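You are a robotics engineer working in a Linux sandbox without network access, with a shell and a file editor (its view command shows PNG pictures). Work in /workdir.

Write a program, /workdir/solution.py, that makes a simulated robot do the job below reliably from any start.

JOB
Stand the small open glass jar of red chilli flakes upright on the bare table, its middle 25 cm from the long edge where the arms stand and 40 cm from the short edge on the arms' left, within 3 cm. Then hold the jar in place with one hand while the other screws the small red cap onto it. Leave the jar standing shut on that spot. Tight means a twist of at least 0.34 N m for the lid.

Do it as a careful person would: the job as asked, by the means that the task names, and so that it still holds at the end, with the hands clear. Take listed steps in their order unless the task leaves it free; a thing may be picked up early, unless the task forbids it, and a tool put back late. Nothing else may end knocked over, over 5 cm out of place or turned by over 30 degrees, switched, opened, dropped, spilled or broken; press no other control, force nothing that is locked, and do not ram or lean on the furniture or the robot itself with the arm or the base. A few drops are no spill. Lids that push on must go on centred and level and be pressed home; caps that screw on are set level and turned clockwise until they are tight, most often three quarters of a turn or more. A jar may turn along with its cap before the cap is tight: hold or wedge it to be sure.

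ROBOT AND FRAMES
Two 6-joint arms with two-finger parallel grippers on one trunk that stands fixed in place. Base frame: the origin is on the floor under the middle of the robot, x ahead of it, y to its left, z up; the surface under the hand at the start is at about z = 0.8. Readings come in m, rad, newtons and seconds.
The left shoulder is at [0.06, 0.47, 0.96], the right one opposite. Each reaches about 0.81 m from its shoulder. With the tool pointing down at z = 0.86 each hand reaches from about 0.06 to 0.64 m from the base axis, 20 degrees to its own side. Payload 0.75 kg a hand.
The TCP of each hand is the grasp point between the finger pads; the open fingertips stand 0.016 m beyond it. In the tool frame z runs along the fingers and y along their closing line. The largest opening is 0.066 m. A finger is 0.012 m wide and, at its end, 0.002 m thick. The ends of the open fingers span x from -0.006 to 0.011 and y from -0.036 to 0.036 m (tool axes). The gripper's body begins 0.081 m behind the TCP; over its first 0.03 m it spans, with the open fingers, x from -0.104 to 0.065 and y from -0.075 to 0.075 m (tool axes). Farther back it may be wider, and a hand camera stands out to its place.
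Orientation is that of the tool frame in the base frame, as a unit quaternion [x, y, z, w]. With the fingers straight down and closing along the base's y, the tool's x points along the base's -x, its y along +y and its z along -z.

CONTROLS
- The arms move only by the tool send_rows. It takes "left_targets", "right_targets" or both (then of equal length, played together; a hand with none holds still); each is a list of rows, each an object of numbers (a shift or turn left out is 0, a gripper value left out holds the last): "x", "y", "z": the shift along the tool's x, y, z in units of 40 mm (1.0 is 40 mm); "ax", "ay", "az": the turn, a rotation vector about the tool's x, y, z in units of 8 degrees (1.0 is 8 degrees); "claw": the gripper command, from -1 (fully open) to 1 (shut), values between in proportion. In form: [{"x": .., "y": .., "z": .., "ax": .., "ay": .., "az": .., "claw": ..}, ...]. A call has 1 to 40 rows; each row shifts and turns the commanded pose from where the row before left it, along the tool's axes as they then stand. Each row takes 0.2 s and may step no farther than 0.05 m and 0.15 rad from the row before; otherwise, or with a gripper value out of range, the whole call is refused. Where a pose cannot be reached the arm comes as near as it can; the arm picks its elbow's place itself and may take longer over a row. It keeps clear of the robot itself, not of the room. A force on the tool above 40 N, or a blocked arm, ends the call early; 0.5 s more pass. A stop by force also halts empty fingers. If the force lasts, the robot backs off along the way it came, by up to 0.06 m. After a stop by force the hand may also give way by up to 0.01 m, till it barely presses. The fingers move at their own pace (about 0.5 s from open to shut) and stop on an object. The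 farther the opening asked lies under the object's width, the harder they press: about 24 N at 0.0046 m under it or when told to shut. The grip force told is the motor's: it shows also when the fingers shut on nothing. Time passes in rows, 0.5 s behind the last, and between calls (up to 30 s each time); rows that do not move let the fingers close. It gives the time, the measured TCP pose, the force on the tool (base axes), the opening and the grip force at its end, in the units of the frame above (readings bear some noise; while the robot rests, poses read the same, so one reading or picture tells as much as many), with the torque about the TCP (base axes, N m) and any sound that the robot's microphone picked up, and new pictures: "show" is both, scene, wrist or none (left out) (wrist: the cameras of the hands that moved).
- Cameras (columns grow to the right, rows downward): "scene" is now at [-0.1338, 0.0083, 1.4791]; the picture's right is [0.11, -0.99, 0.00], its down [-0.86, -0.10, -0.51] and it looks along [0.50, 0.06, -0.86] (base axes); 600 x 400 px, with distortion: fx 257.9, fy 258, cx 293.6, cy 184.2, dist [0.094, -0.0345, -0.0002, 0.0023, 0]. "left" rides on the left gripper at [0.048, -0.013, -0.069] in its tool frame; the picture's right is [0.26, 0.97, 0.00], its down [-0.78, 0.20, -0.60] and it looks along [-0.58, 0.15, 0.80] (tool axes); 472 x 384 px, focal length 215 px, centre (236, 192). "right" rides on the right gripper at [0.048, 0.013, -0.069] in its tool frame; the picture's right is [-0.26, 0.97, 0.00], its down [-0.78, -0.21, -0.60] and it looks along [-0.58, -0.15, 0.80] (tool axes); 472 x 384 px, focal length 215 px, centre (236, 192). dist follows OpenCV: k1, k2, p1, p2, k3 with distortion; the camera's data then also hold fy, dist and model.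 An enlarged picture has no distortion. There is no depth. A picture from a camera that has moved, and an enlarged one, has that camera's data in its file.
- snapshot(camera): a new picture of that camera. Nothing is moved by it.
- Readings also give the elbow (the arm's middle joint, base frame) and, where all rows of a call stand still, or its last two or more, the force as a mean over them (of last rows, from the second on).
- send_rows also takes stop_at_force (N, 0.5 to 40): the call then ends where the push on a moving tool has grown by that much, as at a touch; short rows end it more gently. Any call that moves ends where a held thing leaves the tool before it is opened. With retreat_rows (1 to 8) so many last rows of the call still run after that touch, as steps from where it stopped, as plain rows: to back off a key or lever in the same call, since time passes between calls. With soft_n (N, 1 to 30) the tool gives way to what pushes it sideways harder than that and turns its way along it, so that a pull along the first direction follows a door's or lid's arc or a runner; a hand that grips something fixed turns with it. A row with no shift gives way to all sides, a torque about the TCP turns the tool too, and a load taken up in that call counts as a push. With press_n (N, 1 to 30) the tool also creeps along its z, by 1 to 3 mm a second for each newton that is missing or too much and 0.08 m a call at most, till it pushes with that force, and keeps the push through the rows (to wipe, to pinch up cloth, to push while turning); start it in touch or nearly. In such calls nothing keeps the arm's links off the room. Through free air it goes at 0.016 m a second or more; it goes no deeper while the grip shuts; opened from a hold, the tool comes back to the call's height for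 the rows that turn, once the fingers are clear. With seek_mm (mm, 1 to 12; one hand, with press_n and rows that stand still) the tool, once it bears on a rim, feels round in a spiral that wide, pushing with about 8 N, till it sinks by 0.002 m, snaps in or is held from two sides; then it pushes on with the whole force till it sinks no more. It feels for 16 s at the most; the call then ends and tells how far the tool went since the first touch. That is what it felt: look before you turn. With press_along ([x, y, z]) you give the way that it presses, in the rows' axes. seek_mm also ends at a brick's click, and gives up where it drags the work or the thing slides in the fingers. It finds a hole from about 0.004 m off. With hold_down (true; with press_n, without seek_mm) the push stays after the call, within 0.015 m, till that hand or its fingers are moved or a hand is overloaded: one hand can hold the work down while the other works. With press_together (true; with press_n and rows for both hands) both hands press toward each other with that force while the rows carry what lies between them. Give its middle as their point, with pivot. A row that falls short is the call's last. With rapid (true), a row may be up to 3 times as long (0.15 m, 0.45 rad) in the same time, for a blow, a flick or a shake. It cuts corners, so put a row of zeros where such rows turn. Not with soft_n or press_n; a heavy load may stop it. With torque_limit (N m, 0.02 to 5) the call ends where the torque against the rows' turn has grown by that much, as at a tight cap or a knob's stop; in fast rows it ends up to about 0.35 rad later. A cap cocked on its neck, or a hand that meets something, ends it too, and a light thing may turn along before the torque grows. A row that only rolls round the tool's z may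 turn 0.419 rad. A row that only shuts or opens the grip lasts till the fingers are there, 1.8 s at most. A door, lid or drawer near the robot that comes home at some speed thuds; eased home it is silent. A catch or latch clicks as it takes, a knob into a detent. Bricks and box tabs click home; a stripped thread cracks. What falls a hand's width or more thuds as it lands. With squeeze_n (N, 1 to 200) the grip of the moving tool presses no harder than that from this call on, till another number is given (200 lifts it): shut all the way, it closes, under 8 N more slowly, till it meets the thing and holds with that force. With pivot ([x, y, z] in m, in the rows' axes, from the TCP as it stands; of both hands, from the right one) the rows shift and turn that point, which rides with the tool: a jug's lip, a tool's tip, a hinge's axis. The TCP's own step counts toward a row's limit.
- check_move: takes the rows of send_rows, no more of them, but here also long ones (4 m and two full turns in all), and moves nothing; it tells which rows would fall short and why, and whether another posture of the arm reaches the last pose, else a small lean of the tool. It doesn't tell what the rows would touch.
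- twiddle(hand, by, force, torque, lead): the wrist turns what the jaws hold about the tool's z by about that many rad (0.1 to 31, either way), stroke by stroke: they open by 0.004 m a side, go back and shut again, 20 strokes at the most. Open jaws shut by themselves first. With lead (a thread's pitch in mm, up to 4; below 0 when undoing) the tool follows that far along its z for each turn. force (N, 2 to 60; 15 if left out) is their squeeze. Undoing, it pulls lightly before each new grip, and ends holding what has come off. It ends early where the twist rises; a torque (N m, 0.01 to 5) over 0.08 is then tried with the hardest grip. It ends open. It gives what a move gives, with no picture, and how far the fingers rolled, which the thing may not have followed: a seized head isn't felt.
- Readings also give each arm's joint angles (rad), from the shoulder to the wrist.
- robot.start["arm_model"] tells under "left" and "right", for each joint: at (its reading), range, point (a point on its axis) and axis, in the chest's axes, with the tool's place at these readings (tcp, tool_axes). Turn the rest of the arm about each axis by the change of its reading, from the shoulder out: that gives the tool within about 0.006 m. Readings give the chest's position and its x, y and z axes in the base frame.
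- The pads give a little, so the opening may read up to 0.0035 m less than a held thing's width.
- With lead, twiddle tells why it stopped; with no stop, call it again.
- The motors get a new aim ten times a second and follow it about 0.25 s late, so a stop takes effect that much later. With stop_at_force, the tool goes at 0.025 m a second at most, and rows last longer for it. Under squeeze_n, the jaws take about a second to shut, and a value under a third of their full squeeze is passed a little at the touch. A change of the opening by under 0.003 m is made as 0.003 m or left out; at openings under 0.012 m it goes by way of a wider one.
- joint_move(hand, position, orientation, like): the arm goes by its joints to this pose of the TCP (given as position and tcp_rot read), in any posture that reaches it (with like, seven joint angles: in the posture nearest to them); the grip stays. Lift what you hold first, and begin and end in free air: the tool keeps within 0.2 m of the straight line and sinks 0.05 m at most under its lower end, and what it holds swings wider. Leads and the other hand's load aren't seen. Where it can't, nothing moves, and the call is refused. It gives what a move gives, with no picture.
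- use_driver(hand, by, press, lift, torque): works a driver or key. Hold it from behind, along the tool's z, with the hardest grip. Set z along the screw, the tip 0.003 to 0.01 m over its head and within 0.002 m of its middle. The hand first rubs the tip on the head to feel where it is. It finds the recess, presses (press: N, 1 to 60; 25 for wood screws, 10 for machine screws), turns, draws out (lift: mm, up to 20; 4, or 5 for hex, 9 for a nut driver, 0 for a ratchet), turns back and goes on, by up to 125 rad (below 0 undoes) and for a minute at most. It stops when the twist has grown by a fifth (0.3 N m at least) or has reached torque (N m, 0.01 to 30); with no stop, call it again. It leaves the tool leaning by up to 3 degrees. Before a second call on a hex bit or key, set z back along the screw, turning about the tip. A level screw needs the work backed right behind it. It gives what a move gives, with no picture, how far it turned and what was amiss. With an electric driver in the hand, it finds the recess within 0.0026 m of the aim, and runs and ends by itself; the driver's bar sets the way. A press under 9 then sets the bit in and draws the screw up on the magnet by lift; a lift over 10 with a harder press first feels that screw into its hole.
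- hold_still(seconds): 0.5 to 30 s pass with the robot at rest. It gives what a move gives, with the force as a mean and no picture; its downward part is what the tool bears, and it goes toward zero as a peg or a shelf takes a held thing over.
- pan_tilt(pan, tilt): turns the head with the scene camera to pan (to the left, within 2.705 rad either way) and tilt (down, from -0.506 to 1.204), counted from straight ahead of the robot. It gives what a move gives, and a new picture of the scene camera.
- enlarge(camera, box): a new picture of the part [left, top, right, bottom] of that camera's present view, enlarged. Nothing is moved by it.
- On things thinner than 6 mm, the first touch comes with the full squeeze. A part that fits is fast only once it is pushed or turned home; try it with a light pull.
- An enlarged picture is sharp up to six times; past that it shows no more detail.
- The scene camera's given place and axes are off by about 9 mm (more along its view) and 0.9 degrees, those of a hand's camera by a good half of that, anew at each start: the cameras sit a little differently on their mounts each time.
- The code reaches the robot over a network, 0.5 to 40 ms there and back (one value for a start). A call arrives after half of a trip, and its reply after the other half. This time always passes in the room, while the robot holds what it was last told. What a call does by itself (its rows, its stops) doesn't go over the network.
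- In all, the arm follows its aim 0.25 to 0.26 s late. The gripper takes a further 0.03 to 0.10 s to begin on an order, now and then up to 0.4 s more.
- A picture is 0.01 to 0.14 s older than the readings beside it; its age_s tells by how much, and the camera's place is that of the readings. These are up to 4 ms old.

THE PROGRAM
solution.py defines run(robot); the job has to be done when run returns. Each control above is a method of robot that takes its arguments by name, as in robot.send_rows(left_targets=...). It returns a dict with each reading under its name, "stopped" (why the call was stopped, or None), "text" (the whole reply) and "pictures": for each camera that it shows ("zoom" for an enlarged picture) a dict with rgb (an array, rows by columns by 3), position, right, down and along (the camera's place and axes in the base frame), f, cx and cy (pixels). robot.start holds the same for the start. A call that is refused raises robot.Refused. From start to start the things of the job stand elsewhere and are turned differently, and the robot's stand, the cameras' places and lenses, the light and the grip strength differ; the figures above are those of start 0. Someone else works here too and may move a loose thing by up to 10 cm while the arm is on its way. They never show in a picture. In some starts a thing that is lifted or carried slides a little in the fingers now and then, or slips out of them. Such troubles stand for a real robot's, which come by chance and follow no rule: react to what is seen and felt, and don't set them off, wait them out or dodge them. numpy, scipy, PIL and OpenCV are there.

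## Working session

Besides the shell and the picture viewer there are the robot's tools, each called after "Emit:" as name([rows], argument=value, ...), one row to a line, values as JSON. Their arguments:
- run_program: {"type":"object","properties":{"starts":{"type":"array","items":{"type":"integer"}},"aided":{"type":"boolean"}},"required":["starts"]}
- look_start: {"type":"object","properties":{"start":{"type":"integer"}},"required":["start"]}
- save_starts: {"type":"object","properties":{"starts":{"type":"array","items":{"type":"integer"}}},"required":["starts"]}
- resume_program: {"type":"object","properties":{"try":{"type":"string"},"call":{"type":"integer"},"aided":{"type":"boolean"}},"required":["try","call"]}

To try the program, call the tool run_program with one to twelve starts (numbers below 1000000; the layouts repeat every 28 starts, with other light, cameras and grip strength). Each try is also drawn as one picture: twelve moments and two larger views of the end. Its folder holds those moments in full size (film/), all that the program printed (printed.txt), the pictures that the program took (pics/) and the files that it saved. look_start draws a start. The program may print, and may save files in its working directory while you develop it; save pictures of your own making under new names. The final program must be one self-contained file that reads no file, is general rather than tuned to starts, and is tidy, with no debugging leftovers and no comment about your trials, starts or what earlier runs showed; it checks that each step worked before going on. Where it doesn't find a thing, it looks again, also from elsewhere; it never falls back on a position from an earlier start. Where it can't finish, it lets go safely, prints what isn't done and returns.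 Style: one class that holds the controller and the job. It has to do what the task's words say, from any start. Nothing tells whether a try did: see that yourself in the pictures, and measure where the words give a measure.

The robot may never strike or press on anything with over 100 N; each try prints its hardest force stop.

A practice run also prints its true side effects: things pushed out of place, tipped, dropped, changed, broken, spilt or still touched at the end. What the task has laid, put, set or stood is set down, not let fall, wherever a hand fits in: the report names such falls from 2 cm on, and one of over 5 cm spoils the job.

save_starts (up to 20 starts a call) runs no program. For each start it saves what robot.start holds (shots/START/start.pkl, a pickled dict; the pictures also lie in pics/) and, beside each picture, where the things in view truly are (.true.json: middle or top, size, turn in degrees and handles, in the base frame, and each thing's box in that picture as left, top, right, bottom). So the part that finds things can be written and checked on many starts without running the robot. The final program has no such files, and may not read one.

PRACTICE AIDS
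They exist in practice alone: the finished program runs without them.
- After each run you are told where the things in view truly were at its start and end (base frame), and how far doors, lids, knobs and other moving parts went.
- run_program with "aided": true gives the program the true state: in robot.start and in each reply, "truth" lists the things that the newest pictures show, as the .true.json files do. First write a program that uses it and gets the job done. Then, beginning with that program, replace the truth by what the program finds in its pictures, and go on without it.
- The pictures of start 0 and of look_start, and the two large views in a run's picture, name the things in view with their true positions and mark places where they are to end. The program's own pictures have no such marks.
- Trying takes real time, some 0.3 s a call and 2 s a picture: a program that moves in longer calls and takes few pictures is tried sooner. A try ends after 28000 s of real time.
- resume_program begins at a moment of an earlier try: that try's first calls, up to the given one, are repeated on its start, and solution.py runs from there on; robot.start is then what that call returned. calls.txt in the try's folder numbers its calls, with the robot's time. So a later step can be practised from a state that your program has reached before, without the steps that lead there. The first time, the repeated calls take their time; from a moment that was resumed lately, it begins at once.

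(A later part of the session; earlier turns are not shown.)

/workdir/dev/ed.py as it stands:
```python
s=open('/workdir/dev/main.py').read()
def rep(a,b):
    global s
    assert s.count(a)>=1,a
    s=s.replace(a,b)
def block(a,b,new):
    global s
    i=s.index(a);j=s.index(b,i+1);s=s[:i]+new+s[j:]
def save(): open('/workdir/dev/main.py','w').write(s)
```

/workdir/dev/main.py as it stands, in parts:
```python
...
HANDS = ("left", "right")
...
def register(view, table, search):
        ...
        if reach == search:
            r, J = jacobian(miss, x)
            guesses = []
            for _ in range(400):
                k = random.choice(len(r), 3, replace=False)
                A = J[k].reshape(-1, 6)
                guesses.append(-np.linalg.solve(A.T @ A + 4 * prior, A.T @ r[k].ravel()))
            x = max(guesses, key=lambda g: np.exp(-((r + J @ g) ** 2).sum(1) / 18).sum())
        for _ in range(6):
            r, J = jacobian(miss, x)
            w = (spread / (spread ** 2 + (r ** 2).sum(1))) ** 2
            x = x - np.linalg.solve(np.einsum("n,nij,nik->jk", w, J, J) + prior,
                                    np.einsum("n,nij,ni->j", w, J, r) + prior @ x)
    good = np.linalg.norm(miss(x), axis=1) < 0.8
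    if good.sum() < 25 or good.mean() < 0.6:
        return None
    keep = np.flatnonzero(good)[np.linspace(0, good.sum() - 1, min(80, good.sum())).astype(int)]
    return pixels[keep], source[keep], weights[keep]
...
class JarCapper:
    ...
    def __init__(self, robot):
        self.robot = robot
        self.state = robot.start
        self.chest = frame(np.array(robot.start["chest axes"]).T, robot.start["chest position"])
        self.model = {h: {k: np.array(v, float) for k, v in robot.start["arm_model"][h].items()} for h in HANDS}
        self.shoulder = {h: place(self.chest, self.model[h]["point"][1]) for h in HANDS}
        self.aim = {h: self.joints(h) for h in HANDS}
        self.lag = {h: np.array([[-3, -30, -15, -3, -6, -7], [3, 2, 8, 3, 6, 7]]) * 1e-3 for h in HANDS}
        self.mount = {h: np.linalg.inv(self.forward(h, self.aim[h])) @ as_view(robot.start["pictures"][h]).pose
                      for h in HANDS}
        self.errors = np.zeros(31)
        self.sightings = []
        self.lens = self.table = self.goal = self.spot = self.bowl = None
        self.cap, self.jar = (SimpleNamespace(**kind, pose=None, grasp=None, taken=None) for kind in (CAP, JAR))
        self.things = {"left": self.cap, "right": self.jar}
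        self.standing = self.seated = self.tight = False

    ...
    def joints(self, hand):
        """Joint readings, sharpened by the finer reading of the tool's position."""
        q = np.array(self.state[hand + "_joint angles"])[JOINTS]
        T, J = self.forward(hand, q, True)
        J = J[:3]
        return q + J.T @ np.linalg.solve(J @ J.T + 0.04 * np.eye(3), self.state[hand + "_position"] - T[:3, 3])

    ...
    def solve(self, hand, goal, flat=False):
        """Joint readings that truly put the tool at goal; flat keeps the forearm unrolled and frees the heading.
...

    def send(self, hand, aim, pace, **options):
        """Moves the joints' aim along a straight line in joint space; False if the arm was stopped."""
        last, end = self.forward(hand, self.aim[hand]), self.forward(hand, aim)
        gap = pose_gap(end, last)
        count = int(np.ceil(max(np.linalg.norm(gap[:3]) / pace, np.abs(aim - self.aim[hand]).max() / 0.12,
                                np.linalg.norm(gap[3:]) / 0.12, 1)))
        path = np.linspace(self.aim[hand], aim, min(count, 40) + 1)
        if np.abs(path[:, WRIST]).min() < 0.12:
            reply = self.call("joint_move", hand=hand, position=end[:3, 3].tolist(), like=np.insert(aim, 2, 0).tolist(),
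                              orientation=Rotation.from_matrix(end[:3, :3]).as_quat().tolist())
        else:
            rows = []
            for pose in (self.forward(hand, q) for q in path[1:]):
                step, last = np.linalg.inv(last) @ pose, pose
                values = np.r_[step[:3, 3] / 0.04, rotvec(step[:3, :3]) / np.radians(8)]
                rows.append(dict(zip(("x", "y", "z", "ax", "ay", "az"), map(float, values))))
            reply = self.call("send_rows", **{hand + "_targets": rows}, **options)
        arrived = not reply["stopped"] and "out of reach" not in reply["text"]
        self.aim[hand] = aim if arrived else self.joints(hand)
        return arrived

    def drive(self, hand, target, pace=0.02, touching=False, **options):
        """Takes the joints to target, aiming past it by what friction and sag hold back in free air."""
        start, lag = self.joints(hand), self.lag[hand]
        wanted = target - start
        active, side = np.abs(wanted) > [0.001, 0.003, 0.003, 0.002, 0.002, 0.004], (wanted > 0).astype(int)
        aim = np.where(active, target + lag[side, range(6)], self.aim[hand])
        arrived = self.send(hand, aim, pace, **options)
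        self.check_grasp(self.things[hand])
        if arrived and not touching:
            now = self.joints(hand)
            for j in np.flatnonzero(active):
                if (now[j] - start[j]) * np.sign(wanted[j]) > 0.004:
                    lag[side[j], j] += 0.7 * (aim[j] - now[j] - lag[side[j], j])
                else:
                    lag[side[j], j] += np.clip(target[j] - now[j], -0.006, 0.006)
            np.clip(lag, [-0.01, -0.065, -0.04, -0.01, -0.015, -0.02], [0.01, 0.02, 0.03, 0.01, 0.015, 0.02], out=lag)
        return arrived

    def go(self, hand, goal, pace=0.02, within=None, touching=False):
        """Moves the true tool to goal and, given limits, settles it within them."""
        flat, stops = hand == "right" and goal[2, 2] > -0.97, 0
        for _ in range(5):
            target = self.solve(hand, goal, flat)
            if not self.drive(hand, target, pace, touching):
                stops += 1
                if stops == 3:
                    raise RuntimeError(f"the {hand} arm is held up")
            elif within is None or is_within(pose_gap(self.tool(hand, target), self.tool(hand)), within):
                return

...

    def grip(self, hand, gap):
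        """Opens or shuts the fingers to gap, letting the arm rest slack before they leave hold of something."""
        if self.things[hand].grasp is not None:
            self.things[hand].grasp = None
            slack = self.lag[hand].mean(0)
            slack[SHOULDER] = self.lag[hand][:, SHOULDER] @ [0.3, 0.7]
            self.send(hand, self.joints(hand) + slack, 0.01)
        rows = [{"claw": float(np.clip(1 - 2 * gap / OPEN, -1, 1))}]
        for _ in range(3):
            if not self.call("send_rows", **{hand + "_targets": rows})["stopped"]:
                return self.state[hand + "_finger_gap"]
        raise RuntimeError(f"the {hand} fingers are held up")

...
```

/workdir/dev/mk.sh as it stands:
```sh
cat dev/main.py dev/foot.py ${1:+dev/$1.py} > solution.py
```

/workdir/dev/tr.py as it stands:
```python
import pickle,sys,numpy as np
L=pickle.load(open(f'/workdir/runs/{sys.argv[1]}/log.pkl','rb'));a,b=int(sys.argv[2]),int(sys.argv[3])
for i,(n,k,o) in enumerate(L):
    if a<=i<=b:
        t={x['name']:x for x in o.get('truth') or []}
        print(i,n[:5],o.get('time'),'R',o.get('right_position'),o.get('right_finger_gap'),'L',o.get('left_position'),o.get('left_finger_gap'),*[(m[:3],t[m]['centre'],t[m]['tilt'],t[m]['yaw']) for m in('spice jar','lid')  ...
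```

Emit:
run_program(starts=[20,23,24,25,26,8,9,10,11,12,13,14], aided=true)

```text
start 20: the program ran to its end; ended at 241 s after 196 calls; force stops 0; side effects: none; picture: runs/024_start20/film.png
truly, at the start (base frame, m): spice jar middle [0.39, -0.219, 0.858], turned -90.0 degrees; plank table top [0.77, -0.39, 0.8], turned -90.0 degrees; cereal bowl middle [0.39, -0.219, 0.834], turned -90.0 degrees; lid middle [0.35, 0.07, 0.809], turned -90.0 degrees; onion piece middle [0.63, -0.286, 0.82], turned -145.0 degrees; onion piece middle [0.646, -0.308, 0.822], turned -90.0 degrees; onion piece middle [0.64, -0.281, 0.82], turned 49.0 degrees; onion piece middle [0.665, -0.337, 0.83], turned -87.0 degrees; onion piece middle [0.66, -0.342, 0.822], turned -90.0 degrees; onion piece middle [0.663, -0.381, 0.822], turned -90.0 degrees; onion piece middle [0.671, -0.325, 0.829], turned -89.0 degrees; onion piece middle [0.663, -0.294, 0.822], turned -90.0 degrees; onion piece middle [0.66, -0.277, 0.82], turned -90.0 degrees; onion piece middle [0.658, -0.259, 0.82], turned 47.0 degrees; onion piece middle [0.69, -0.361, 0.832], turned -91.0 degrees; onion piece middle [0.703, -0.301, 0.833], turned -84.0 degrees
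truly, at the end (base frame, m): spice jar middle [0.466, 0.129, 0.85], turned -71.0 degrees; plank table top [0.77, -0.39, 0.8], turned -90.0 degrees; cereal bowl middle [0.39, -0.219, 0.834], turned -90.0 degrees; kitchen scale tare button middle [0.524, 0.34, 0.819], slid to -0.0 (shut 0.0, open 0.002); lid middle [0.466, 0.129, 0.895], turned 16.0 degrees; kitchen scale middle [0.61, 0.395, 0.809], turned -90.0 degrees
truly, parts that move: kitchen scale tare button slides from 0 (shut) to 2 (open) mm: -0 at the start, -0 to -0 on the way, -0 at the end
The jar stands shut on its spot.

start 23: the program ran to its end; ended at 312 s after 241 calls; force stops 0; side effects: none; picture: runs/024_start23/film.png
truly, at the start (base frame, m): spice jar middle [0.39, -0.294, 0.858], turned -90.0 degrees; plank table top [0.77, -0.44, 0.8], turned -90.0 degrees; lid middle [0.35, 0.02, 0.809], turned -90.0 degrees; cereal bowl middle [0.39, -0.294, 0.834], turned -90.0 degrees; onion piece middle [0.629, -0.336, 0.82], turned -145.0 degrees; onion piece middle [0.646, -0.358, 0.822], turned -90.0 degrees; onion piece middle [0.663, -0.431, 0.822], turned -90.0 degrees; onion piece middle [0.665, -0.388, 0.83], turned -87.0 degrees; onion piece middle [0.64, -0.332, 0.82], turned 49.0 degrees; onion piece middle [0.67, -0.376, 0.829], turned -89.0 degrees; onion piece middle [0.679, -0.384, 0.833], turned -91.0 degrees; onion piece middle [0.69, -0.411, 0.832], turned -91.0 degrees; onion piece middle [0.681, -0.364, 0.83], turned -89.0 degrees; onion piece middle [0.659, -0.327, 0.82], turned -90.0 degrees; onion piece middle [0.71, -0.394, 0.836], turned -92.0 degrees; onion piece middle [0.709, -0.376, 0.836], turned -92.0 degrees
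truly, at the end (base frame, m): spice jar middle [0.456, 0.09, 0.85], turned -63.0 degrees; plank table top [0.77, -0.44, 0.8], turned -90.0 degrees; cereal bowl middle [0.39, -0.294, 0.834], turned -90.0 degrees; kitchen scale tare button middle [0.524, 0.29, 0.819], slid to -0.0 (shut 0.0, open 0.002); kitchen scale middle [0.61, 0.345, 0.809], turned -90.0 degrees; lid middle [0.456, 0.09, 0.895], turned -6.0 degrees
truly, parts that move: kitchen scale tare button slides from 0 (shut) to 2 (open) mm: -0 at the start, -0 to -0 on the way, -0 at the end
Setback: the jar has slid in the fingers. Setback: the jar has slid in the fingers. The jar stands shut on its spot.

start 24: the program ran to its end; ended at 288 s after 237 calls; force stops 0; side effects: none; picture: runs/024_start24/film.png
truly, at the start (base frame, m): spice jar middle [0.455, -0.16, 0.858], turned -90.0 degrees; plank table top [0.77, -0.44, 0.8], turned -90.0 degrees; lid middle [0.35, 0.02, 0.809], turned -90.0 degrees; cereal bowl middle [0.455, -0.16, 0.834], turned -90.0 degrees; onion piece middle [0.64, -0.332, 0.82], turned 49.0 degrees; kitchen scale tare button middle [0.524, 0.29, 0.819], slid to -0.0 (shut 0.0, open 0.002); onion piece middle [0.646, -0.358, 0.822], turned -90.0 degrees; onion piece middle [0.658, -0.309, 0.82], turned 47.0 degrees; onion piece middle [0.659, -0.327, 0.82], turned -90.0 degrees; onion piece middle [0.681, -0.306, 0.82], turned -149.0 degrees
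truly, at the end (base frame, m): spice jar middle [0.454, 0.091, 0.85], turned -80.0 degrees; plank table top [0.77, -0.44, 0.8], turned -90.0 degrees; kitchen scale tare button middle [0.524, 0.29, 0.819], slid to -0.0 (shut 0.0, open 0.002); cereal bowl middle [0.455, -0.16, 0.834], turned -90.0 degrees; kitchen scale middle [0.61, 0.345, 0.809], turned -90.0 degrees; lid middle [0.454, 0.091, 0.895], turned 9.0 degrees
truly, parts that move: kitchen scale tare button slides from 0 (shut) to 2 (open) mm: -0 at the start, -0 to -0 on the way, -0 at the end
Setback: the jar has slid in the fingers. The jar stands shut on its spot.

start 25: the program ran to its end; ended at 274 s after 214 calls; force stops 0; side effects: none; picture: runs/024_start25/film.png
truly, at the start (base frame, m): spice jar middle [0.39, -0.258, 0.858], turned -90.0 degrees; plank table top [0.77, -0.39, 0.8], turned -90.0 degrees; lid middle [0.35, 0.07, 0.809], turned -90.0 degrees; cereal bowl middle [0.39, -0.258, 0.834], turned -90.0 degrees; onion piece middle [0.64, -0.281, 0.82], turned 49.0 degrees; onion piece middle [0.646, -0.308, 0.822], turned -90.0 degrees; onion piece middle [0.66, -0.277, 0.82], turned -90.0 degrees; onion piece middle [0.658, -0.259, 0.82], turned 47.0 degrees; onion piece middle [0.663, -0.381, 0.822], turned -90.0 degrees; onion piece middle [0.69, -0.361, 0.832], turned -91.0 degrees; onion piece middle [0.681, -0.255, 0.82], turned -149.0 degrees; onion piece middle [0.703, -0.301, 0.833], turned -84.0 degrees; onion piece middle [0.709, -0.326, 0.836], turned -92.0 degrees; onion piece middle [0.71, -0.344, 0.836], turned -92.0 degrees; onion piece middle [0.706, -0.249, 0.821], turned -90.0 degrees; onion piece middle [0.715, -0.267, 0.83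], turned -86.0 degrees
truly, at the end (base frame, m): spice jar middle [0.456, 0.134, 0.85], turned -69.0 degrees; plank table top [0.77, -0.39, 0.8], turned -90.0 degrees; cereal bowl middle [0.39, -0.258, 0.834], turned -90.0 degrees; kitchen scale tare button middle [0.524, 0.34, 0.819], slid to -0.0 (shut 0.0, open 0.002); lid middle [0.456, 0.134, 0.895], turned 12.0 degrees; kitchen scale middle [0.61, 0.395, 0.809], turned -90.0 degrees
truly, parts that move: kitchen scale tare button slides from 0 (shut) to 2 (open) mm: -0 at the start, -0 to -0 on the way, -0 at the end
Setback: the jar has slid in the fingers. The jar stands shut on its spot.

start 26: the program ran to its end; ended at 290 s after 230 calls; force stops 1, the hardest at 40 N; side effects: none; picture: runs/024_start26/film.png
truly, at the start (base frame, m): spice jar middle [0.44, -0.291, 0.858], turned -90.0 degrees; plank table top [0.82, -0.39, 0.8], turned -90.0 degrees; lid middle [0.4, 0.07, 0.809], turned -90.0 degrees; cereal bowl middle [0.44, -0.291, 0.834], turned -90.0 degrees; kitchen scale tare button middle [0.574, 0.34, 0.819], slid to -0.0 (shut 0.0, open 0.002)
truly, at the end (base frame, m): spice jar middle [0.505, 0.138, 0.85], turned -61.0 degrees; plank table top [0.82, -0.39, 0.8], turned -90.0 degrees; cereal bowl middle [0.44, -0.291, 0.834], turned -90.0 degrees; kitchen scale tare button middle [0.574, 0.34, 0.819], slid to -0.0 (shut 0.0, open 0.002); lid middle [0.505, 0.138, 0.895], turned -3.0 degrees
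truly, parts that move: kitchen scale tare button slides from 0 (shut) to 2 (open) mm: -0 at the start, -0 to -0 on the way, -0 at the end
Setback: the jar has slid in the fingers. The jar stands shut on its spot.

start 8: the program ran to its end; ended at 263 s after 215 calls; force stops 0; side effects: none; picture: runs/024_start8/film.png
truly, at the start (base frame, m): spice jar middle [0.42, -0.16, 0.858], turned -90.0 degrees; plank table top [0.77, -0.44, 0.8], turned -90.0 degrees; lid middle [0.35, 0.02, 0.809], turned -90.0 degrees; cereal bowl middle [0.42, -0.16, 0.834], turned -90.0 degrees; kitchen scale tare button middle [0.524, 0.29, 0.819], slid to -0.0 (shut 0.0, open 0.002)
truly, at the end (base frame, m): spice jar middle [0.459, 0.086, 0.85], turned -82.0 degrees; plank table top [0.77, -0.44, 0.8], turned -90.0 degrees; kitchen scale tare button middle [0.524, 0.29, 0.819], slid to -0.0 (shut 0.0, open 0.002); cereal bowl middle [0.42, -0.16, 0.834], turned -90.0 degrees; kitchen scale middle [0.61, 0.345, 0.809], turned -90.0 degrees
truly, parts that move: kitchen scale tare button slides from 0 (shut) to 2 (open) mm: -0 at the start, -0 to -0 on the way, -0 at the end
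The jar stands shut on its spot.

start 9: the program ran to its end; ended at 331 s after 273 calls; force stops 0; side effects: none; picture: runs/024_start9/film.png
truly, at the start (base frame, m): spice jar middle [0.39, -0.268, 0.858], turned -90.0 degrees; plank table top [0.77, -0.44, 0.8], turned -90.0 degrees; lid middle [0.35, 0.02, 0.809], turned -90.0 degrees; cereal bowl middle [0.39, -0.268, 0.834], turned -90.0 degrees; kitchen scale tare button middle [0.524, 0.29, 0.819], slid to -0.0 (shut 0.0, open 0.002); onion piece middle [0.64, -0.331, 0.82], turned 49.0 degrees; onion piece middle [0.646, -0.358, 0.822], turned -90.0 degrees; onion piece middle [0.66, -0.327, 0.82], turned -90.0 degrees; onion piece middle [0.658, -0.309, 0.82], turned 47.0 degrees
truly, at the end (base frame, m): spice jar middle [0.455, 0.085, 0.85], turned -66.0 degrees; plank table top [0.77, -0.44, 0.8], turned -90.0 degrees; cereal bowl middle [0.39, -0.268, 0.834], turned -90.0 degrees
truly, parts that move: kitchen scale tare button slides from 0 (shut) to 2 (open) mm: -0 at the start, -0 to -0 on the way, -0 at the end
Setback: the jar has slid in the fingers. Setback: the jar has slid in the fingers. The jar stands shut on its spot.

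start 10: the program ran to its end; ended at 264 s after 210 calls; force stops 3, the hardest at 40 N; side effects: none; picture: runs/024_start10/film.png
truly, at the start (base frame, m): spice jar middle [0.44, -0.236, 0.858], turned -90.0 degrees; plank table top [0.82, -0.39, 0.8], turned -90.0 degrees; cereal bowl middle [0.44, -0.236, 0.834], turned -90.0 degrees; lid middle [0.4, 0.07, 0.809], turned -90.0 degrees; onion piece middle [0.696, -0.308, 0.822], turned -90.0 degrees; onion piece middle [0.708, -0.259, 0.82], turned 47.0 degrees
truly, at the end (base frame, m): spice jar middle [0.501, 0.144, 0.85], turned -72.0 degrees; cereal bowl middle [0.44, -0.236, 0.834], turned -90.0 degrees; kitchen scale tare button middle [0.574, 0.34, 0.819], slid to -0.0 (shut 0.0, open 0.002); lid middle [0.501, 0.144, 0.895], turned 14.0 degrees
truly, parts that move: kitchen scale tare button slides from 0 (shut) to 2 (open) mm: -0 at the start, -0 to -0 on the way, -0 at the end
Setback: the jar has slid in the fingers. The jar stands shut on its spot.

start 11: the program ran to its end; ended at 275 s after 206 calls; force stops 0; side effects: none; picture: runs/024_start11/film.png
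truly, at the start (base frame, m): spice jar middle [0.264, -0.11, 0.858], turned -90.0 degrees; lid middle [0.35, 0.07, 0.809], turned -90.0 degrees; cereal bowl middle [0.264, -0.11, 0.834], turned -90.0 degrees; onion piece middle [0.63, -0.286, 0.82], turned -145.0 degrees; onion piece middle [0.64, -0.281, 0.82], turned 49.0 degrees; onion piece middle [0.646, -0.308, 0.822], turned -90.0 degrees; onion piece middle [0.648, -0.304, 0.822], turned -90.0 degrees; onion piece middle [0.658, -0.259, 0.82], turned 47.0 degrees; onion piece middle [0.653, -0.3, 0.822], turned -90.0 degrees; onion piece middle [0.66, -0.277, 0.82], turned -90.0 degrees; onion piece middle [0.658, -0.297, 0.822], turned -90.0 degrees; onion piece middle [0.663, -0.294, 0.822], turned -90.0 degrees; onion piece middle [0.671, -0.325, 0.829], turned -89.0 degrees; onion piece middle [0.681, -0.255, 0.82], turned -149.0 degrees; onion piece middle [0.66, -0.342, 0.822], turned -90.0 degrees; onion piece middle [0.681, -0.313, 0.83], turned -89.0 degrees
truly, at the end (base frame, m): spice jar middle [0.46, 0.128, 0.85], turned -99.0 degrees; plank table top [0.77, -0.39, 0.8], turned -90.0 degrees; lid middle [0.46, 0.128, 0.895], turned 16.0 degrees; kitchen scale middle [0.61, 0.395, 0.809], turned -90.0 degrees
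truly, parts that move: kitchen scale tare button slides from 0 (shut) to 2 (open) mm: -0 at the start, -0 to -0 on the way, -0 at the end
Setback: the jar has slid in the fingers. The jar stands shut on its spot.

start 12: the program ran to its end; ended at 250 s after 200 calls; force stops 0; side effects: none; picture: runs/024_start12/film.png
truly, at the start (base frame, m): spice jar middle [0.39, -0.312, 0.858], turned -90.0 degrees; plank table top [0.77, -0.44, 0.8], turned -90.0 degrees; lid middle [0.35, 0.02, 0.809], turned -90.0 degrees; cereal bowl middle [0.39, -0.312, 0.834], turned -90.0 degrees; onion piece middle [0.646, -0.358, 0.822], turned -90.0 degrees; onion piece middle [0.64, -0.331, 0.82], turned 49.0 degrees; onion piece middle [0.66, -0.327, 0.82], turned -90.0 degrees; onion piece middle [0.658, -0.309, 0.82], turned 47.0 degrees; onion piece middle [0.663, -0.431, 0.822], turned -90.0 degrees; onion piece middle [0.69, -0.411, 0.832], turned -91.0 degrees; onion piece middle [0.681, -0.305, 0.82], turned -149.0 degrees; onion piece middle [0.709, -0.376, 0.836], turned -92.0 degrees; onion piece middle [0.71, -0.394, 0.836], turned -92.0 degrees; onion piece middle [0.715, -0.317, 0.83], turned -86.0 degrees; onion piece middle [0.706, -0.299, 0.821], turned -90.0 degrees
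truly, at the end (base frame, m): spice jar middle [0.451, 0.089, 0.85], turned -60.0 degrees; plank table top [0.77, -0.44, 0.8], turned -90.0 degrees; cereal bowl middle [0.39, -0.312, 0.834], turned -90.0 degrees; kitchen scale tare button middle [0.524, 0.29, 0.819], slid to -0.0 (shut 0.0, open 0.002); kitchen scale middle [0.61, 0.345, 0.809], turned -90.0 degrees; lid middle [0.451, 0.089, 0.895], turned 11.0 degrees
truly, parts that move: kitchen scale tare button slides from 0 (shut) to 2 (open) mm: -0 at the start, -0 to -0 on the way, -0 at the end
The jar stands shut on its spot.

start 13: the program ran to its end; ended at 241 s after 189 calls; force stops 0; side effects: none; picture: runs/024_start13/film.png
truly, at the start (base frame, m): spice jar middle [0.39, -0.239, 0.858], turned -90.0 degrees; plank table top [0.77, -0.44, 0.8], turned -90.0 degrees; lid middle [0.35, 0.02, 0.809], turned -90.0 degrees; cereal bowl middle [0.39, -0.239, 0.834], turned -90.0 degrees; onion piece middle [0.64, -0.331, 0.82], turned 49.0 degrees; onion piece middle [0.646, -0.358, 0.822], turned -90.0 degrees; onion piece middle [0.658, -0.309, 0.82], turned 47.0 degrees; onion piece middle [0.66, -0.327, 0.82], turned -90.0 degrees; onion piece middle [0.681, -0.305, 0.82], turned -149.0 degrees; onion piece middle [0.706, -0.299, 0.821], turned -90.0 degrees; onion piece middle [0.663, -0.431, 0.822], turned -90.0 degrees; onion piece middle [0.715, -0.317, 0.83], turned -86.0 degrees; onion piece middle [0.69, -0.411, 0.832], turned -91.0 degrees; onion piece middle [0.709, -0.376, 0.836], turned -92.0 degrees; onion piece middle [0.71, -0.394, 0.836], turned -92.0 degrees; onion piece middle [0.732, -0.307, 0.828], turned -90.0 degrees
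truly, at the end (base frame, m): spice jar middle [0.456, 0.089, 0.85], turned -72.0 degrees; plank table top [0.77, -0.44, 0.8], turned -90.0 degrees; cereal bowl middle [0.39, -0.239, 0.834], turned -90.0 degrees; kitchen scale tare button middle [0.524, 0.29, 0.819], slid to -0.0 (shut 0.0, open 0.002); kitchen scale middle [0.61, 0.345, 0.809], turned -90.0 degrees
truly, parts that move: kitchen scale tare button slides from 0 (shut) to 2 (open) mm: -0 at the start, -0 to -0 on the way, -0 at the end
The jar stands shut on its spot.

start 14: the program ran to its end; ended at 245 s after 191 calls; force stops 0; side effects: none; picture: runs/024_start14/film.png
truly, at the start (base frame, m): spice jar middle [0.39, -0.29, 0.858], turned -90.0 degrees; plank table top [0.77, -0.39, 0.8], turned -90.0 degrees; lid middle [0.35, 0.07, 0.809], turned -90.0 degrees; cereal bowl middle [0.39, -0.29, 0.834], turned -90.0 degrees; onion piece middle [0.64, -0.282, 0.82], turned 49.0 degrees; onion piece middle [0.646, -0.308, 0.822], turned -90.0 degrees; onion piece middle [0.658, -0.259, 0.82], turned 47.0 degrees
truly, at the end (base frame, m): spice jar middle [0.458, 0.129, 0.85], turned -62.0 degrees; plank table top [0.77, -0.39, 0.8], turned -90.0 degrees; cereal bowl middle [0.39, -0.29, 0.834], turned -90.0 degrees; kitchen scale tare button middle [0.524, 0.34, 0.819], slid to -0.0 (shut 0.0, open 0.002); lid middle [0.458, 0.129, 0.895], turned -2.0 degrees; kitchen scale middle [0.61, 0.395, 0.809], turned -90.0 degrees
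truly, parts that move: kitchen scale tare button slides from 0 (shut) to 2 (open) mm: -0 at the start, -0 to -0 on the way, -0 at the end
The jar stands shut on its spot.
```

```bash
cd /workdir; cp dev/main.py dev/old/main_c.py; python dev/summ.py 024 | cut -c1-420
```

```text
8 t263 off [-1.  6.] goalerr [ 1. -1.] lidz 45 bowl 0 gauges 8 settles 1 strokes 4 tw ['0.08', '0.37', '0.43', '0.47', '0.48'] setdowns 2
9 t330 off [-5.  5.] goalerr [-1. -0.] lidz 45 bowl 0 gauges 11 settles 1 strokes 4 tw ['0.28', '0.38', '0.45', '0.53', '0.58'] setdowns 3 #57 jar slid 36(z58,t0) #105 jar slid 34(z51,t1) Setback: the jar has slid in the fingers. !#105 send_rows stopped in row 4 (right hand): the held thing left the tool; the commanded p Setback: the jar has slid in the fingers.
10 t264 off [-9. 14.] goalerr [2. 2.] lidz 45 bowl 0 gauges 4 settles 1 strokes 3 tw ['0.09', '0.06', '0.10', '0.45', '0.53'] setdowns 3 #60 jar slid 34(z58,t0) Setback: the jar has slid in the fingers. !#136 send_rows stopped in row 3 (left hand): the force on the tool passed its limit at 40 N !#137 send_rows stopped in row 3 (left hand): the force on the tool passed its limit at 40 N !#182 send_rows stopped in row 
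11 t275 off [ 0. -2.] goalerr [-1. -6.] lidz 45 bowl 0 gauges 4 settles 1 strokes 3 tw ['0.10', '0.11', '0.14', '0.49', '0.52'] setdowns 3 #48 lid slid 6(z22,t2) #63 jar slid 19(z73,t1) Setback: the jar has slid in the fingers.
12 t250 off [-9.  9.] goalerr [ 4. -4.] lidz 45 bowl 0 gauges 4 settles 1 strokes 3 tw ['0.28', '0.32', '0.40', '0.49', '0.54'] setdowns 2
13 t240 off [-4.  9.] goalerr [4. 1.] lidz 45 bowl 0 gauges 6 settles 1 strokes 4 tw ['0.10', '0.14', '0.40', '0.47', '0.46'] setdowns 2
14 t244 off [-2. -1.] goalerr [-3. -6.] lidz 45 bowl 0 gauges 5 settles 1 strokes 4 tw ['0.09', '0.10', '0.43', '0.55', '0.60'] setdowns 2
20 t241 off [ 6. -1.] goalerr [ 8. -5.] lidz 45 bowl 0 gauges 8 settles 1 strokes 3 tw ['0.12', '0.05', '0.36', '0.46', '0.46'] setdowns 2
23 t311 off [-4. 10.] goalerr [1. 2.] lidz 45 bowl 0 gauges 6 settles 1 strokes 4 tw ['0.42', '0.50', '0.44', '0.57', '0.56'] setdowns 4 #79 jar slid 31(z50,t1) #105 jar slid 39(z51,t6) Setback: the jar has slid in the fingers. Setback: the jar has slid in the fingers.
24 t288 off [-6. 11.] goalerr [ 2. -7.] lidz 45 bowl 0 gauges 8 settles 1 strokes 4 tw ['0.10', '0.40', '0.41', '0.52', '0.54'] setdowns 3 #91 jar slid 34(z51,t4) Setback: the jar has slid in the fingers.
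25 t273 off [-4.  4.] goalerr [  6. -11.] lidz 45 bowl 0 gauges 6 settles 1 strokes 4 tw ['0.08', '0.09', '0.39', '0.47', '0.54'] setdowns 3 #80 jar slid 34(z50,t2) Setback: the jar has slid in the fingers.
26 t290 off [-5.  8.] goalerr [-2. -2.] lidz 45 bowl 0 gauges 4 settles 1 strokes 4 tw ['0.25', '0.31', '0.40', '0.50', '0.58'] setdowns 3 #84 jar slid 38(z50,t1) Setback: the jar has slid in the fingers. !#218 send_rows stopped in row 2 (left hand): the force on the tool passed its limit at 40 N
```

```bash
cd /workdir; grep -B5 -A9 '!#136' runs/024_start10/out.txt | cut -c1-200; echo; grep -B4 -A4 '!#182' runs/024_start10/out.txt | cut -c1-200; echo; grep -B6 -A4 '!#218' runs/024_start26/out.txt | cut -c1-200; python dev/tr.py 024_start26 215 228 | cut -c1-220
```

```text
    drive #131 l send at [422.1 206.  934.9] miss [ 1.  -1.4  3.2] 0.4 F [-16.2, 13.4, -3.7] tw -0.06 rMz 0.01 gap 37.7 el 1.42 t 182.1
  locate #132 cap shares [1. 1. 1.] foot [422.3 206.2 911.8] tilt [-4.7 -0.9] -truth [-0.4  2.  -0.3] (tilt 6) tcp-foot [-0.2 -0.4 23.4] gap 37.7
== seat_cap #132 t 182.8
    drive #133 l send at [502.1 144.9 938.4] miss [ 0.6  0.3 -0.9] 0.3 F [-28.1, 21.5, -7.9] tw 0.01 rMz 0.03 gap 37.7 el 0.64 t 185.2
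  gauge #135 off [-1.4 -1.  15. ] tilts [ 0.1 -0. ] [-5.5 -1.5] [0.54 1.  ] held | truth [-2. -1. 16.] 0 6 yaw -71.0 -91.0
   !#136 send_rows stopped in row 3 (left hand): the force on the tool passed its limit at 40 N (the readings are from after the stop); the commanded pose is now the measured one
    drive #136 l send at [504.  146.1 927.1] miss [-0.4  0.2  1.3] 1.0 F [-24.2, 18.1, -6.8] tw -0.06 rMz 0.02 gap 37.7 el 0.69 t 187.6
   !#137 send_rows stopped in row 3 (left hand): the force on the tool passed its limit at 40 N (the readings are from after the stop); the commanded pose is now the measured one
    drive #137 l send at [503.3 146.6 923.2] miss [ 0.3 -0.3  5.2] 1.1 F [-21.8, 16.1, -8.1] tw -0.02 rMz 0.01 gap 37.7 el 0.71 t 189.2
    drive #138 l send at [504.3 146.4 925.7] miss [-0.7 -0.2  2.7] 1.0 F [28.3, -20.5, 2.8] tw 0.01 rMz -0.03 gap 37.7 el 0.72 t 190.6
    drive #139 l send at [503.7 146.3 927.8] miss [-0.1 -0.   0.6] 0.4 F [22.0, -16.7, -0.3] tw 0.04 rMz -0.04 gap 37.7 el 0.72 t 191.3
  gauge #141 off [ 0.4 -0.1  4.8] tilts [ 0.1 -0. ] [-5.4 -0.6] [0.53 1.  ] held | truth [0. 0. 5.] 0 6 yaw -71.0 -91.0
    drive #142 l send at [503.2 146.6 919.5] miss [-0.2  0.  -1.3] 0.3 F [-13.4, 9.0, -0.7] tw 0.04 rMz -0.04 gap 37.7 el 0.73 t 194.8
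  gauge #144 off [-0.8  0.3 -3.7] tilts [ 0.1 -0. ] [-4.8 -1.8] [0.54 1.  ] held | truth [-1.  0. -3.] 0 5 yaw -71.0 -91.0
    drive #145 l send at [502.8 147.5 914.1] miss [-0.1 -0.5 -2.1] 0.2 F [-24.1, 16.9, -4.6] tw -0.02 rMz -0.05 gap 37.7 el 0.73 t 196.9

    drive #176 l send at [503.9 149.  904.3] miss [-0.3 -0.  -2.2] 0.9 F [-12.7, 8.6, 3.9] tw 0.11 rMz -0.12 gap 38.5 el 0.70 t 229.0
== regrip_cap #176 t 229.0
    drive #179 l send at [503.3 149.8 903.4] miss [ 1.  -0.6  2.8] 0.4 F [-21.9, 15.3, -6.3] tw -0.03 rMz 0.05 gap 48.6 el 0.71 t 234.0
  gauge #181 off [  0.3   0.3 -14.4] tilts [0. 0.] [0.1 0.7] [0.56 0.64] free | truth [  0.   0. -13.] 1 1 yaw -72.0 97.0
   !#182 send_rows stopped in row 5 (left hand): the force on the tool passed its limit at 40 N (the readings are from after the stop); the commanded pose is now the measured one
    drive #182 l send at [503.5 145.6 908.2] miss [-0.3  2.  -2.9] 0.3 F [-23.9, 18.1, -6.8] tw -0.02 rMz 0.02 gap 48.6 el 0.69 t 237.2
  gauge #184 off [  0.4   0.3 -14.3] tilts [0.1 0. ] [0.3 1. ] [0.54 0.76] free | truth [  1.   1. -13.] 1 1 yaw -72.0 97.0
    drive #185 l send at [503.1 146.5 904.6] miss [0.6 0.9 0.9] 0.2 F [-6.5, 3.6, 1.9] tw 0.01 rMz 0.02 gap 48.6 el 0.70 t 239.7
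  gauge #187 off [  0.4   0.3 -14.5] tilts [0.1 0. ] [0.3 1.2] [0.55 0.63] free | truth [  0.   1. -13.] 1 1 yaw -72.0 97.0

    drive #212 l send at [499.5 141.2 902. ] miss [-0.3  0.1 -2.2] 1.2 F [-25.2, 18.7, 0.4] tw 0.31 rMz -0.21 gap 38.6 el 0.69 t 267.7
    drive #213 l send at [499.7 141.2 902.1] miss [-0.4  0.2 -2.2] 1.5 F [-0.8, -0.3, 7.5] tw 0.40 rMz -0.30 gap 38.6 el 0.69 t 268.5
    drive #214 l send at [499.8 140.9 901.9] miss [-0.3  0.4 -2.1] 1.6 F [2.7, -3.2, 7.9] tw 0.50 rMz -0.31 gap 38.6 el 0.69 t 269.2
    drive #215 l send at [499.9 140.9 901.9] miss [-0.3  0.1 -2.2] 1.9 F [-6.3, 3.8, 7.5] tw 0.58 rMz -0.38 gap 38.6 el 0.69 t 269.9
  gauge #217 off [  0.4   0.5 -14.7] tilts [0.1 0. ] [1.7 0.9] [0.58 0.74] held | truth [  0.   1. -14.] 1 1 yaw -60.0 -3.0
== regroup #217 t 270.7
   !#218 send_rows stopped in row 2 (left hand): the force on the tool passed its limit at 40 N (the readings are from after the stop); the commanded pose is now the measured one
    drive #220 l send at [505.1 137.1 955.7] miss [ -3.7   2.4 -10.7] 2.0 F [22.1, -17.6, 2.8] tw -0.00 rMz -0.04 gap 65.5 el 0.56 t 275.6
    drive #221 l send at [ 460.5  170.1 1002.9] miss [ 0.8 -0.7 -2.9] 0.8 F [24.5, -19.0, 7.6] tw -0.01 rMz -0.05 gap 65.5 el 0.86 t 277.0
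    drive #222 l send at [ 326.4  445.  1144.8] miss [ 3.6 -3.3 -4.8] 1.5 F [12.7, -2.3, 8.6] tw 0.05 rMz -0.04 gap 65.5 el 1.56 t 280.9
    drive #225 r send at [511.6 134.2 954.5] miss [-4.9  2.8 -9.5] 1.3 F [13.4, 21.2, -7.8]  rMz -0.06 gap 66.0 el 1.01 t 285.5
215 send_ 269.9 R [0.4771, 0.1537, 0.8618] 0.0414 L [0.5016, 0.1362, 0.9064] 0.0386 ('spi', [0.501, 0.139, 0.85], 1, -60.0) ('lid', [0.501, 0.14, 0.895], 1, -2.0)
216 send_ 270.7 R [0.4771, 0.1537, 0.8618] 0.0414 L [0.5016, 0.1362, 0.9064] 0.0386 ('spi', [0.501, 0.139, 0.85], 1, -60.0) ('lid', [0.501, 0.14, 0.895], 1, -3.0)
217 enlar None R None None L None None ('spi', [0.501, 0.139, 0.85], 1, -60.0) ('lid', [0.501, 0.14, 0.895], 1, -3.0)
218 send_ 272.6 R [0.4782, 0.1528, 0.862] 0.0414 L [0.5029, 0.1353, 0.9067] 0.0386 ('spi', [0.502, 0.138, 0.85], 1, -61.0) ('lid', [0.503, 0.139, 0.895], 1, -3.0)
219 send_ 273.5 R [0.4782, 0.1528, 0.8619] 0.0414 L [0.5031, 0.1347, 0.9066] 0.0655 ('spi', [0.502, 0.138, 0.85], 1, -61.0) ('lid', [0.503, 0.139, 0.895], 1, -3.0)
220 send_ 275.6 R [0.4782, 0.1528, 0.8618] 0.0414 L [0.5067, 0.1321, 0.9604] 0.0655 ('spi', [0.502, 0.138, 0.85], 1, -61.0) ('lid', [0.503, 0.139, 0.895], 1, -3.0)
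221 send_ 277.0 R [0.4783, 0.1528, 0.8618] 0.0414 L [0.4628, 0.166, 1.0072] 0.0655 ('spi', [0.502, 0.138, 0.85], 1, -61.0) ('lid', [0.503, 0.139, 0.895], 1, -3.0)
222 send_ 280.9 R [0.4783, 0.1527, 0.8618] 0.0414 L [0.3307, 0.4469, 1.1497] 0.0655 ('spi', [0.502, 0.138, 0.85], 1, -61.0) ('lid', [0.503, 0.139, 0.895], 1, -3.0)
223 send_ 281.8 R [0.4814, 0.1528, 0.8661] 0.0414 L [0.3302, 0.4473, 1.1495] 0.0655 ('spi', [0.505, 0.138, 0.855], 1, -61.0) ('lid', [0.506, 0.138, 0.899], 1, -3.0)
224 send_ 282.8 R [0.4822, 0.1526, 0.8665] 0.066 L [0.3301, 0.4471, 1.1492] 0.0655 ('spi', [0.505, 0.138, 0.85], 0, -61.0) ('lid', [0.505, 0.138, 0.895], 0, -3.0)
225 send_ 285.5 R [0.4894, 0.1495, 0.9559] 0.066 L [0.3296, 0.4473, 1.149] 0.0655 ('spi', [0.505, 0.138, 0.85], 0, -61.0) ('lid', [0.505, 0.138, 0.895], 0, -3.0)
226 send_ 286.8 R [0.4587, 0.1102, 1.0089] 0.066 L [0.3293, 0.4475, 1.1489] 0.0655 ('spi', [0.505, 0.138, 0.85], 0, -61.0) ('lid', [0.505, 0.138, 0.895], 0, -3.0)
227 joint 289.9 R [0.3351, -0.4486, 1.1436] 0.066 L [0.3289, 0.4476, 1.1487] 0.0655 ('spi', [0.505, 0.138, 0.85], 0, -61.0) ('lid', [0.505, 0.138, 0.895], 0, -3.0)
228 enlar None R None None L None None ('spi', [0.505, 0.138, 0.85], 0, -61.0) ('lid', [0.505, 0.138, 0.895], 0, -3.0)
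```

```bash
cd /workdir/dev; cat > t.py <<'EOF'
exec(open('/workdir/dev/ed.py').read())
block('    def grip(self','        rows = [{"claw"','''    def grip(self, hand, gap):
        """Opens or shuts the fingers to gap; an arm that presses goes slack first, so that it doesn't jump."""
        self.things[hand].grasp = None
        if self.pressing[hand]:
            self.pressing[hand], q = False, self.joints(hand)
            self.send(hand, q + np.clip(self.aim[hand] - q, *([[0.7, 0.3], [0.3, 0.7]] @ self.lag[hand])), 0.01)
''')
rep('''        arrived = self.send(hand, aim, pace, **options)
''','''        arrived, self.pressing[hand] = self.send(hand, aim, pace), touching
''')
rep('def drive(self, hand, target, pace=0.02, touching=False, **options):','def drive(self, hand, target, pace=0.02, touching=False):')
rep('def send(self, hand, aim, pace, **options):','def send(self, hand, aim, pace):')
rep('''**{hand + "_targets": rows}, **options)''','''**{hand + "_targets": rows})''')
rep('''        self.mount = {h''','''        self.pressing = {h: False for h in HANDS}
        self.mount = {h''')
rep('''        for _ in range(5):
            target = self.solve(hand, goal, flat)''','''        for _ in range(6):
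            target = self.solve(hand, goal, flat)''')
rep('if stops == 3:','if stops == 4:')
save()
EOF
python t.py; cd ..; sh dev/mk.sh; python -c "import solution"; grep -n "options" dev/main.py
```

```text
(no output)
```

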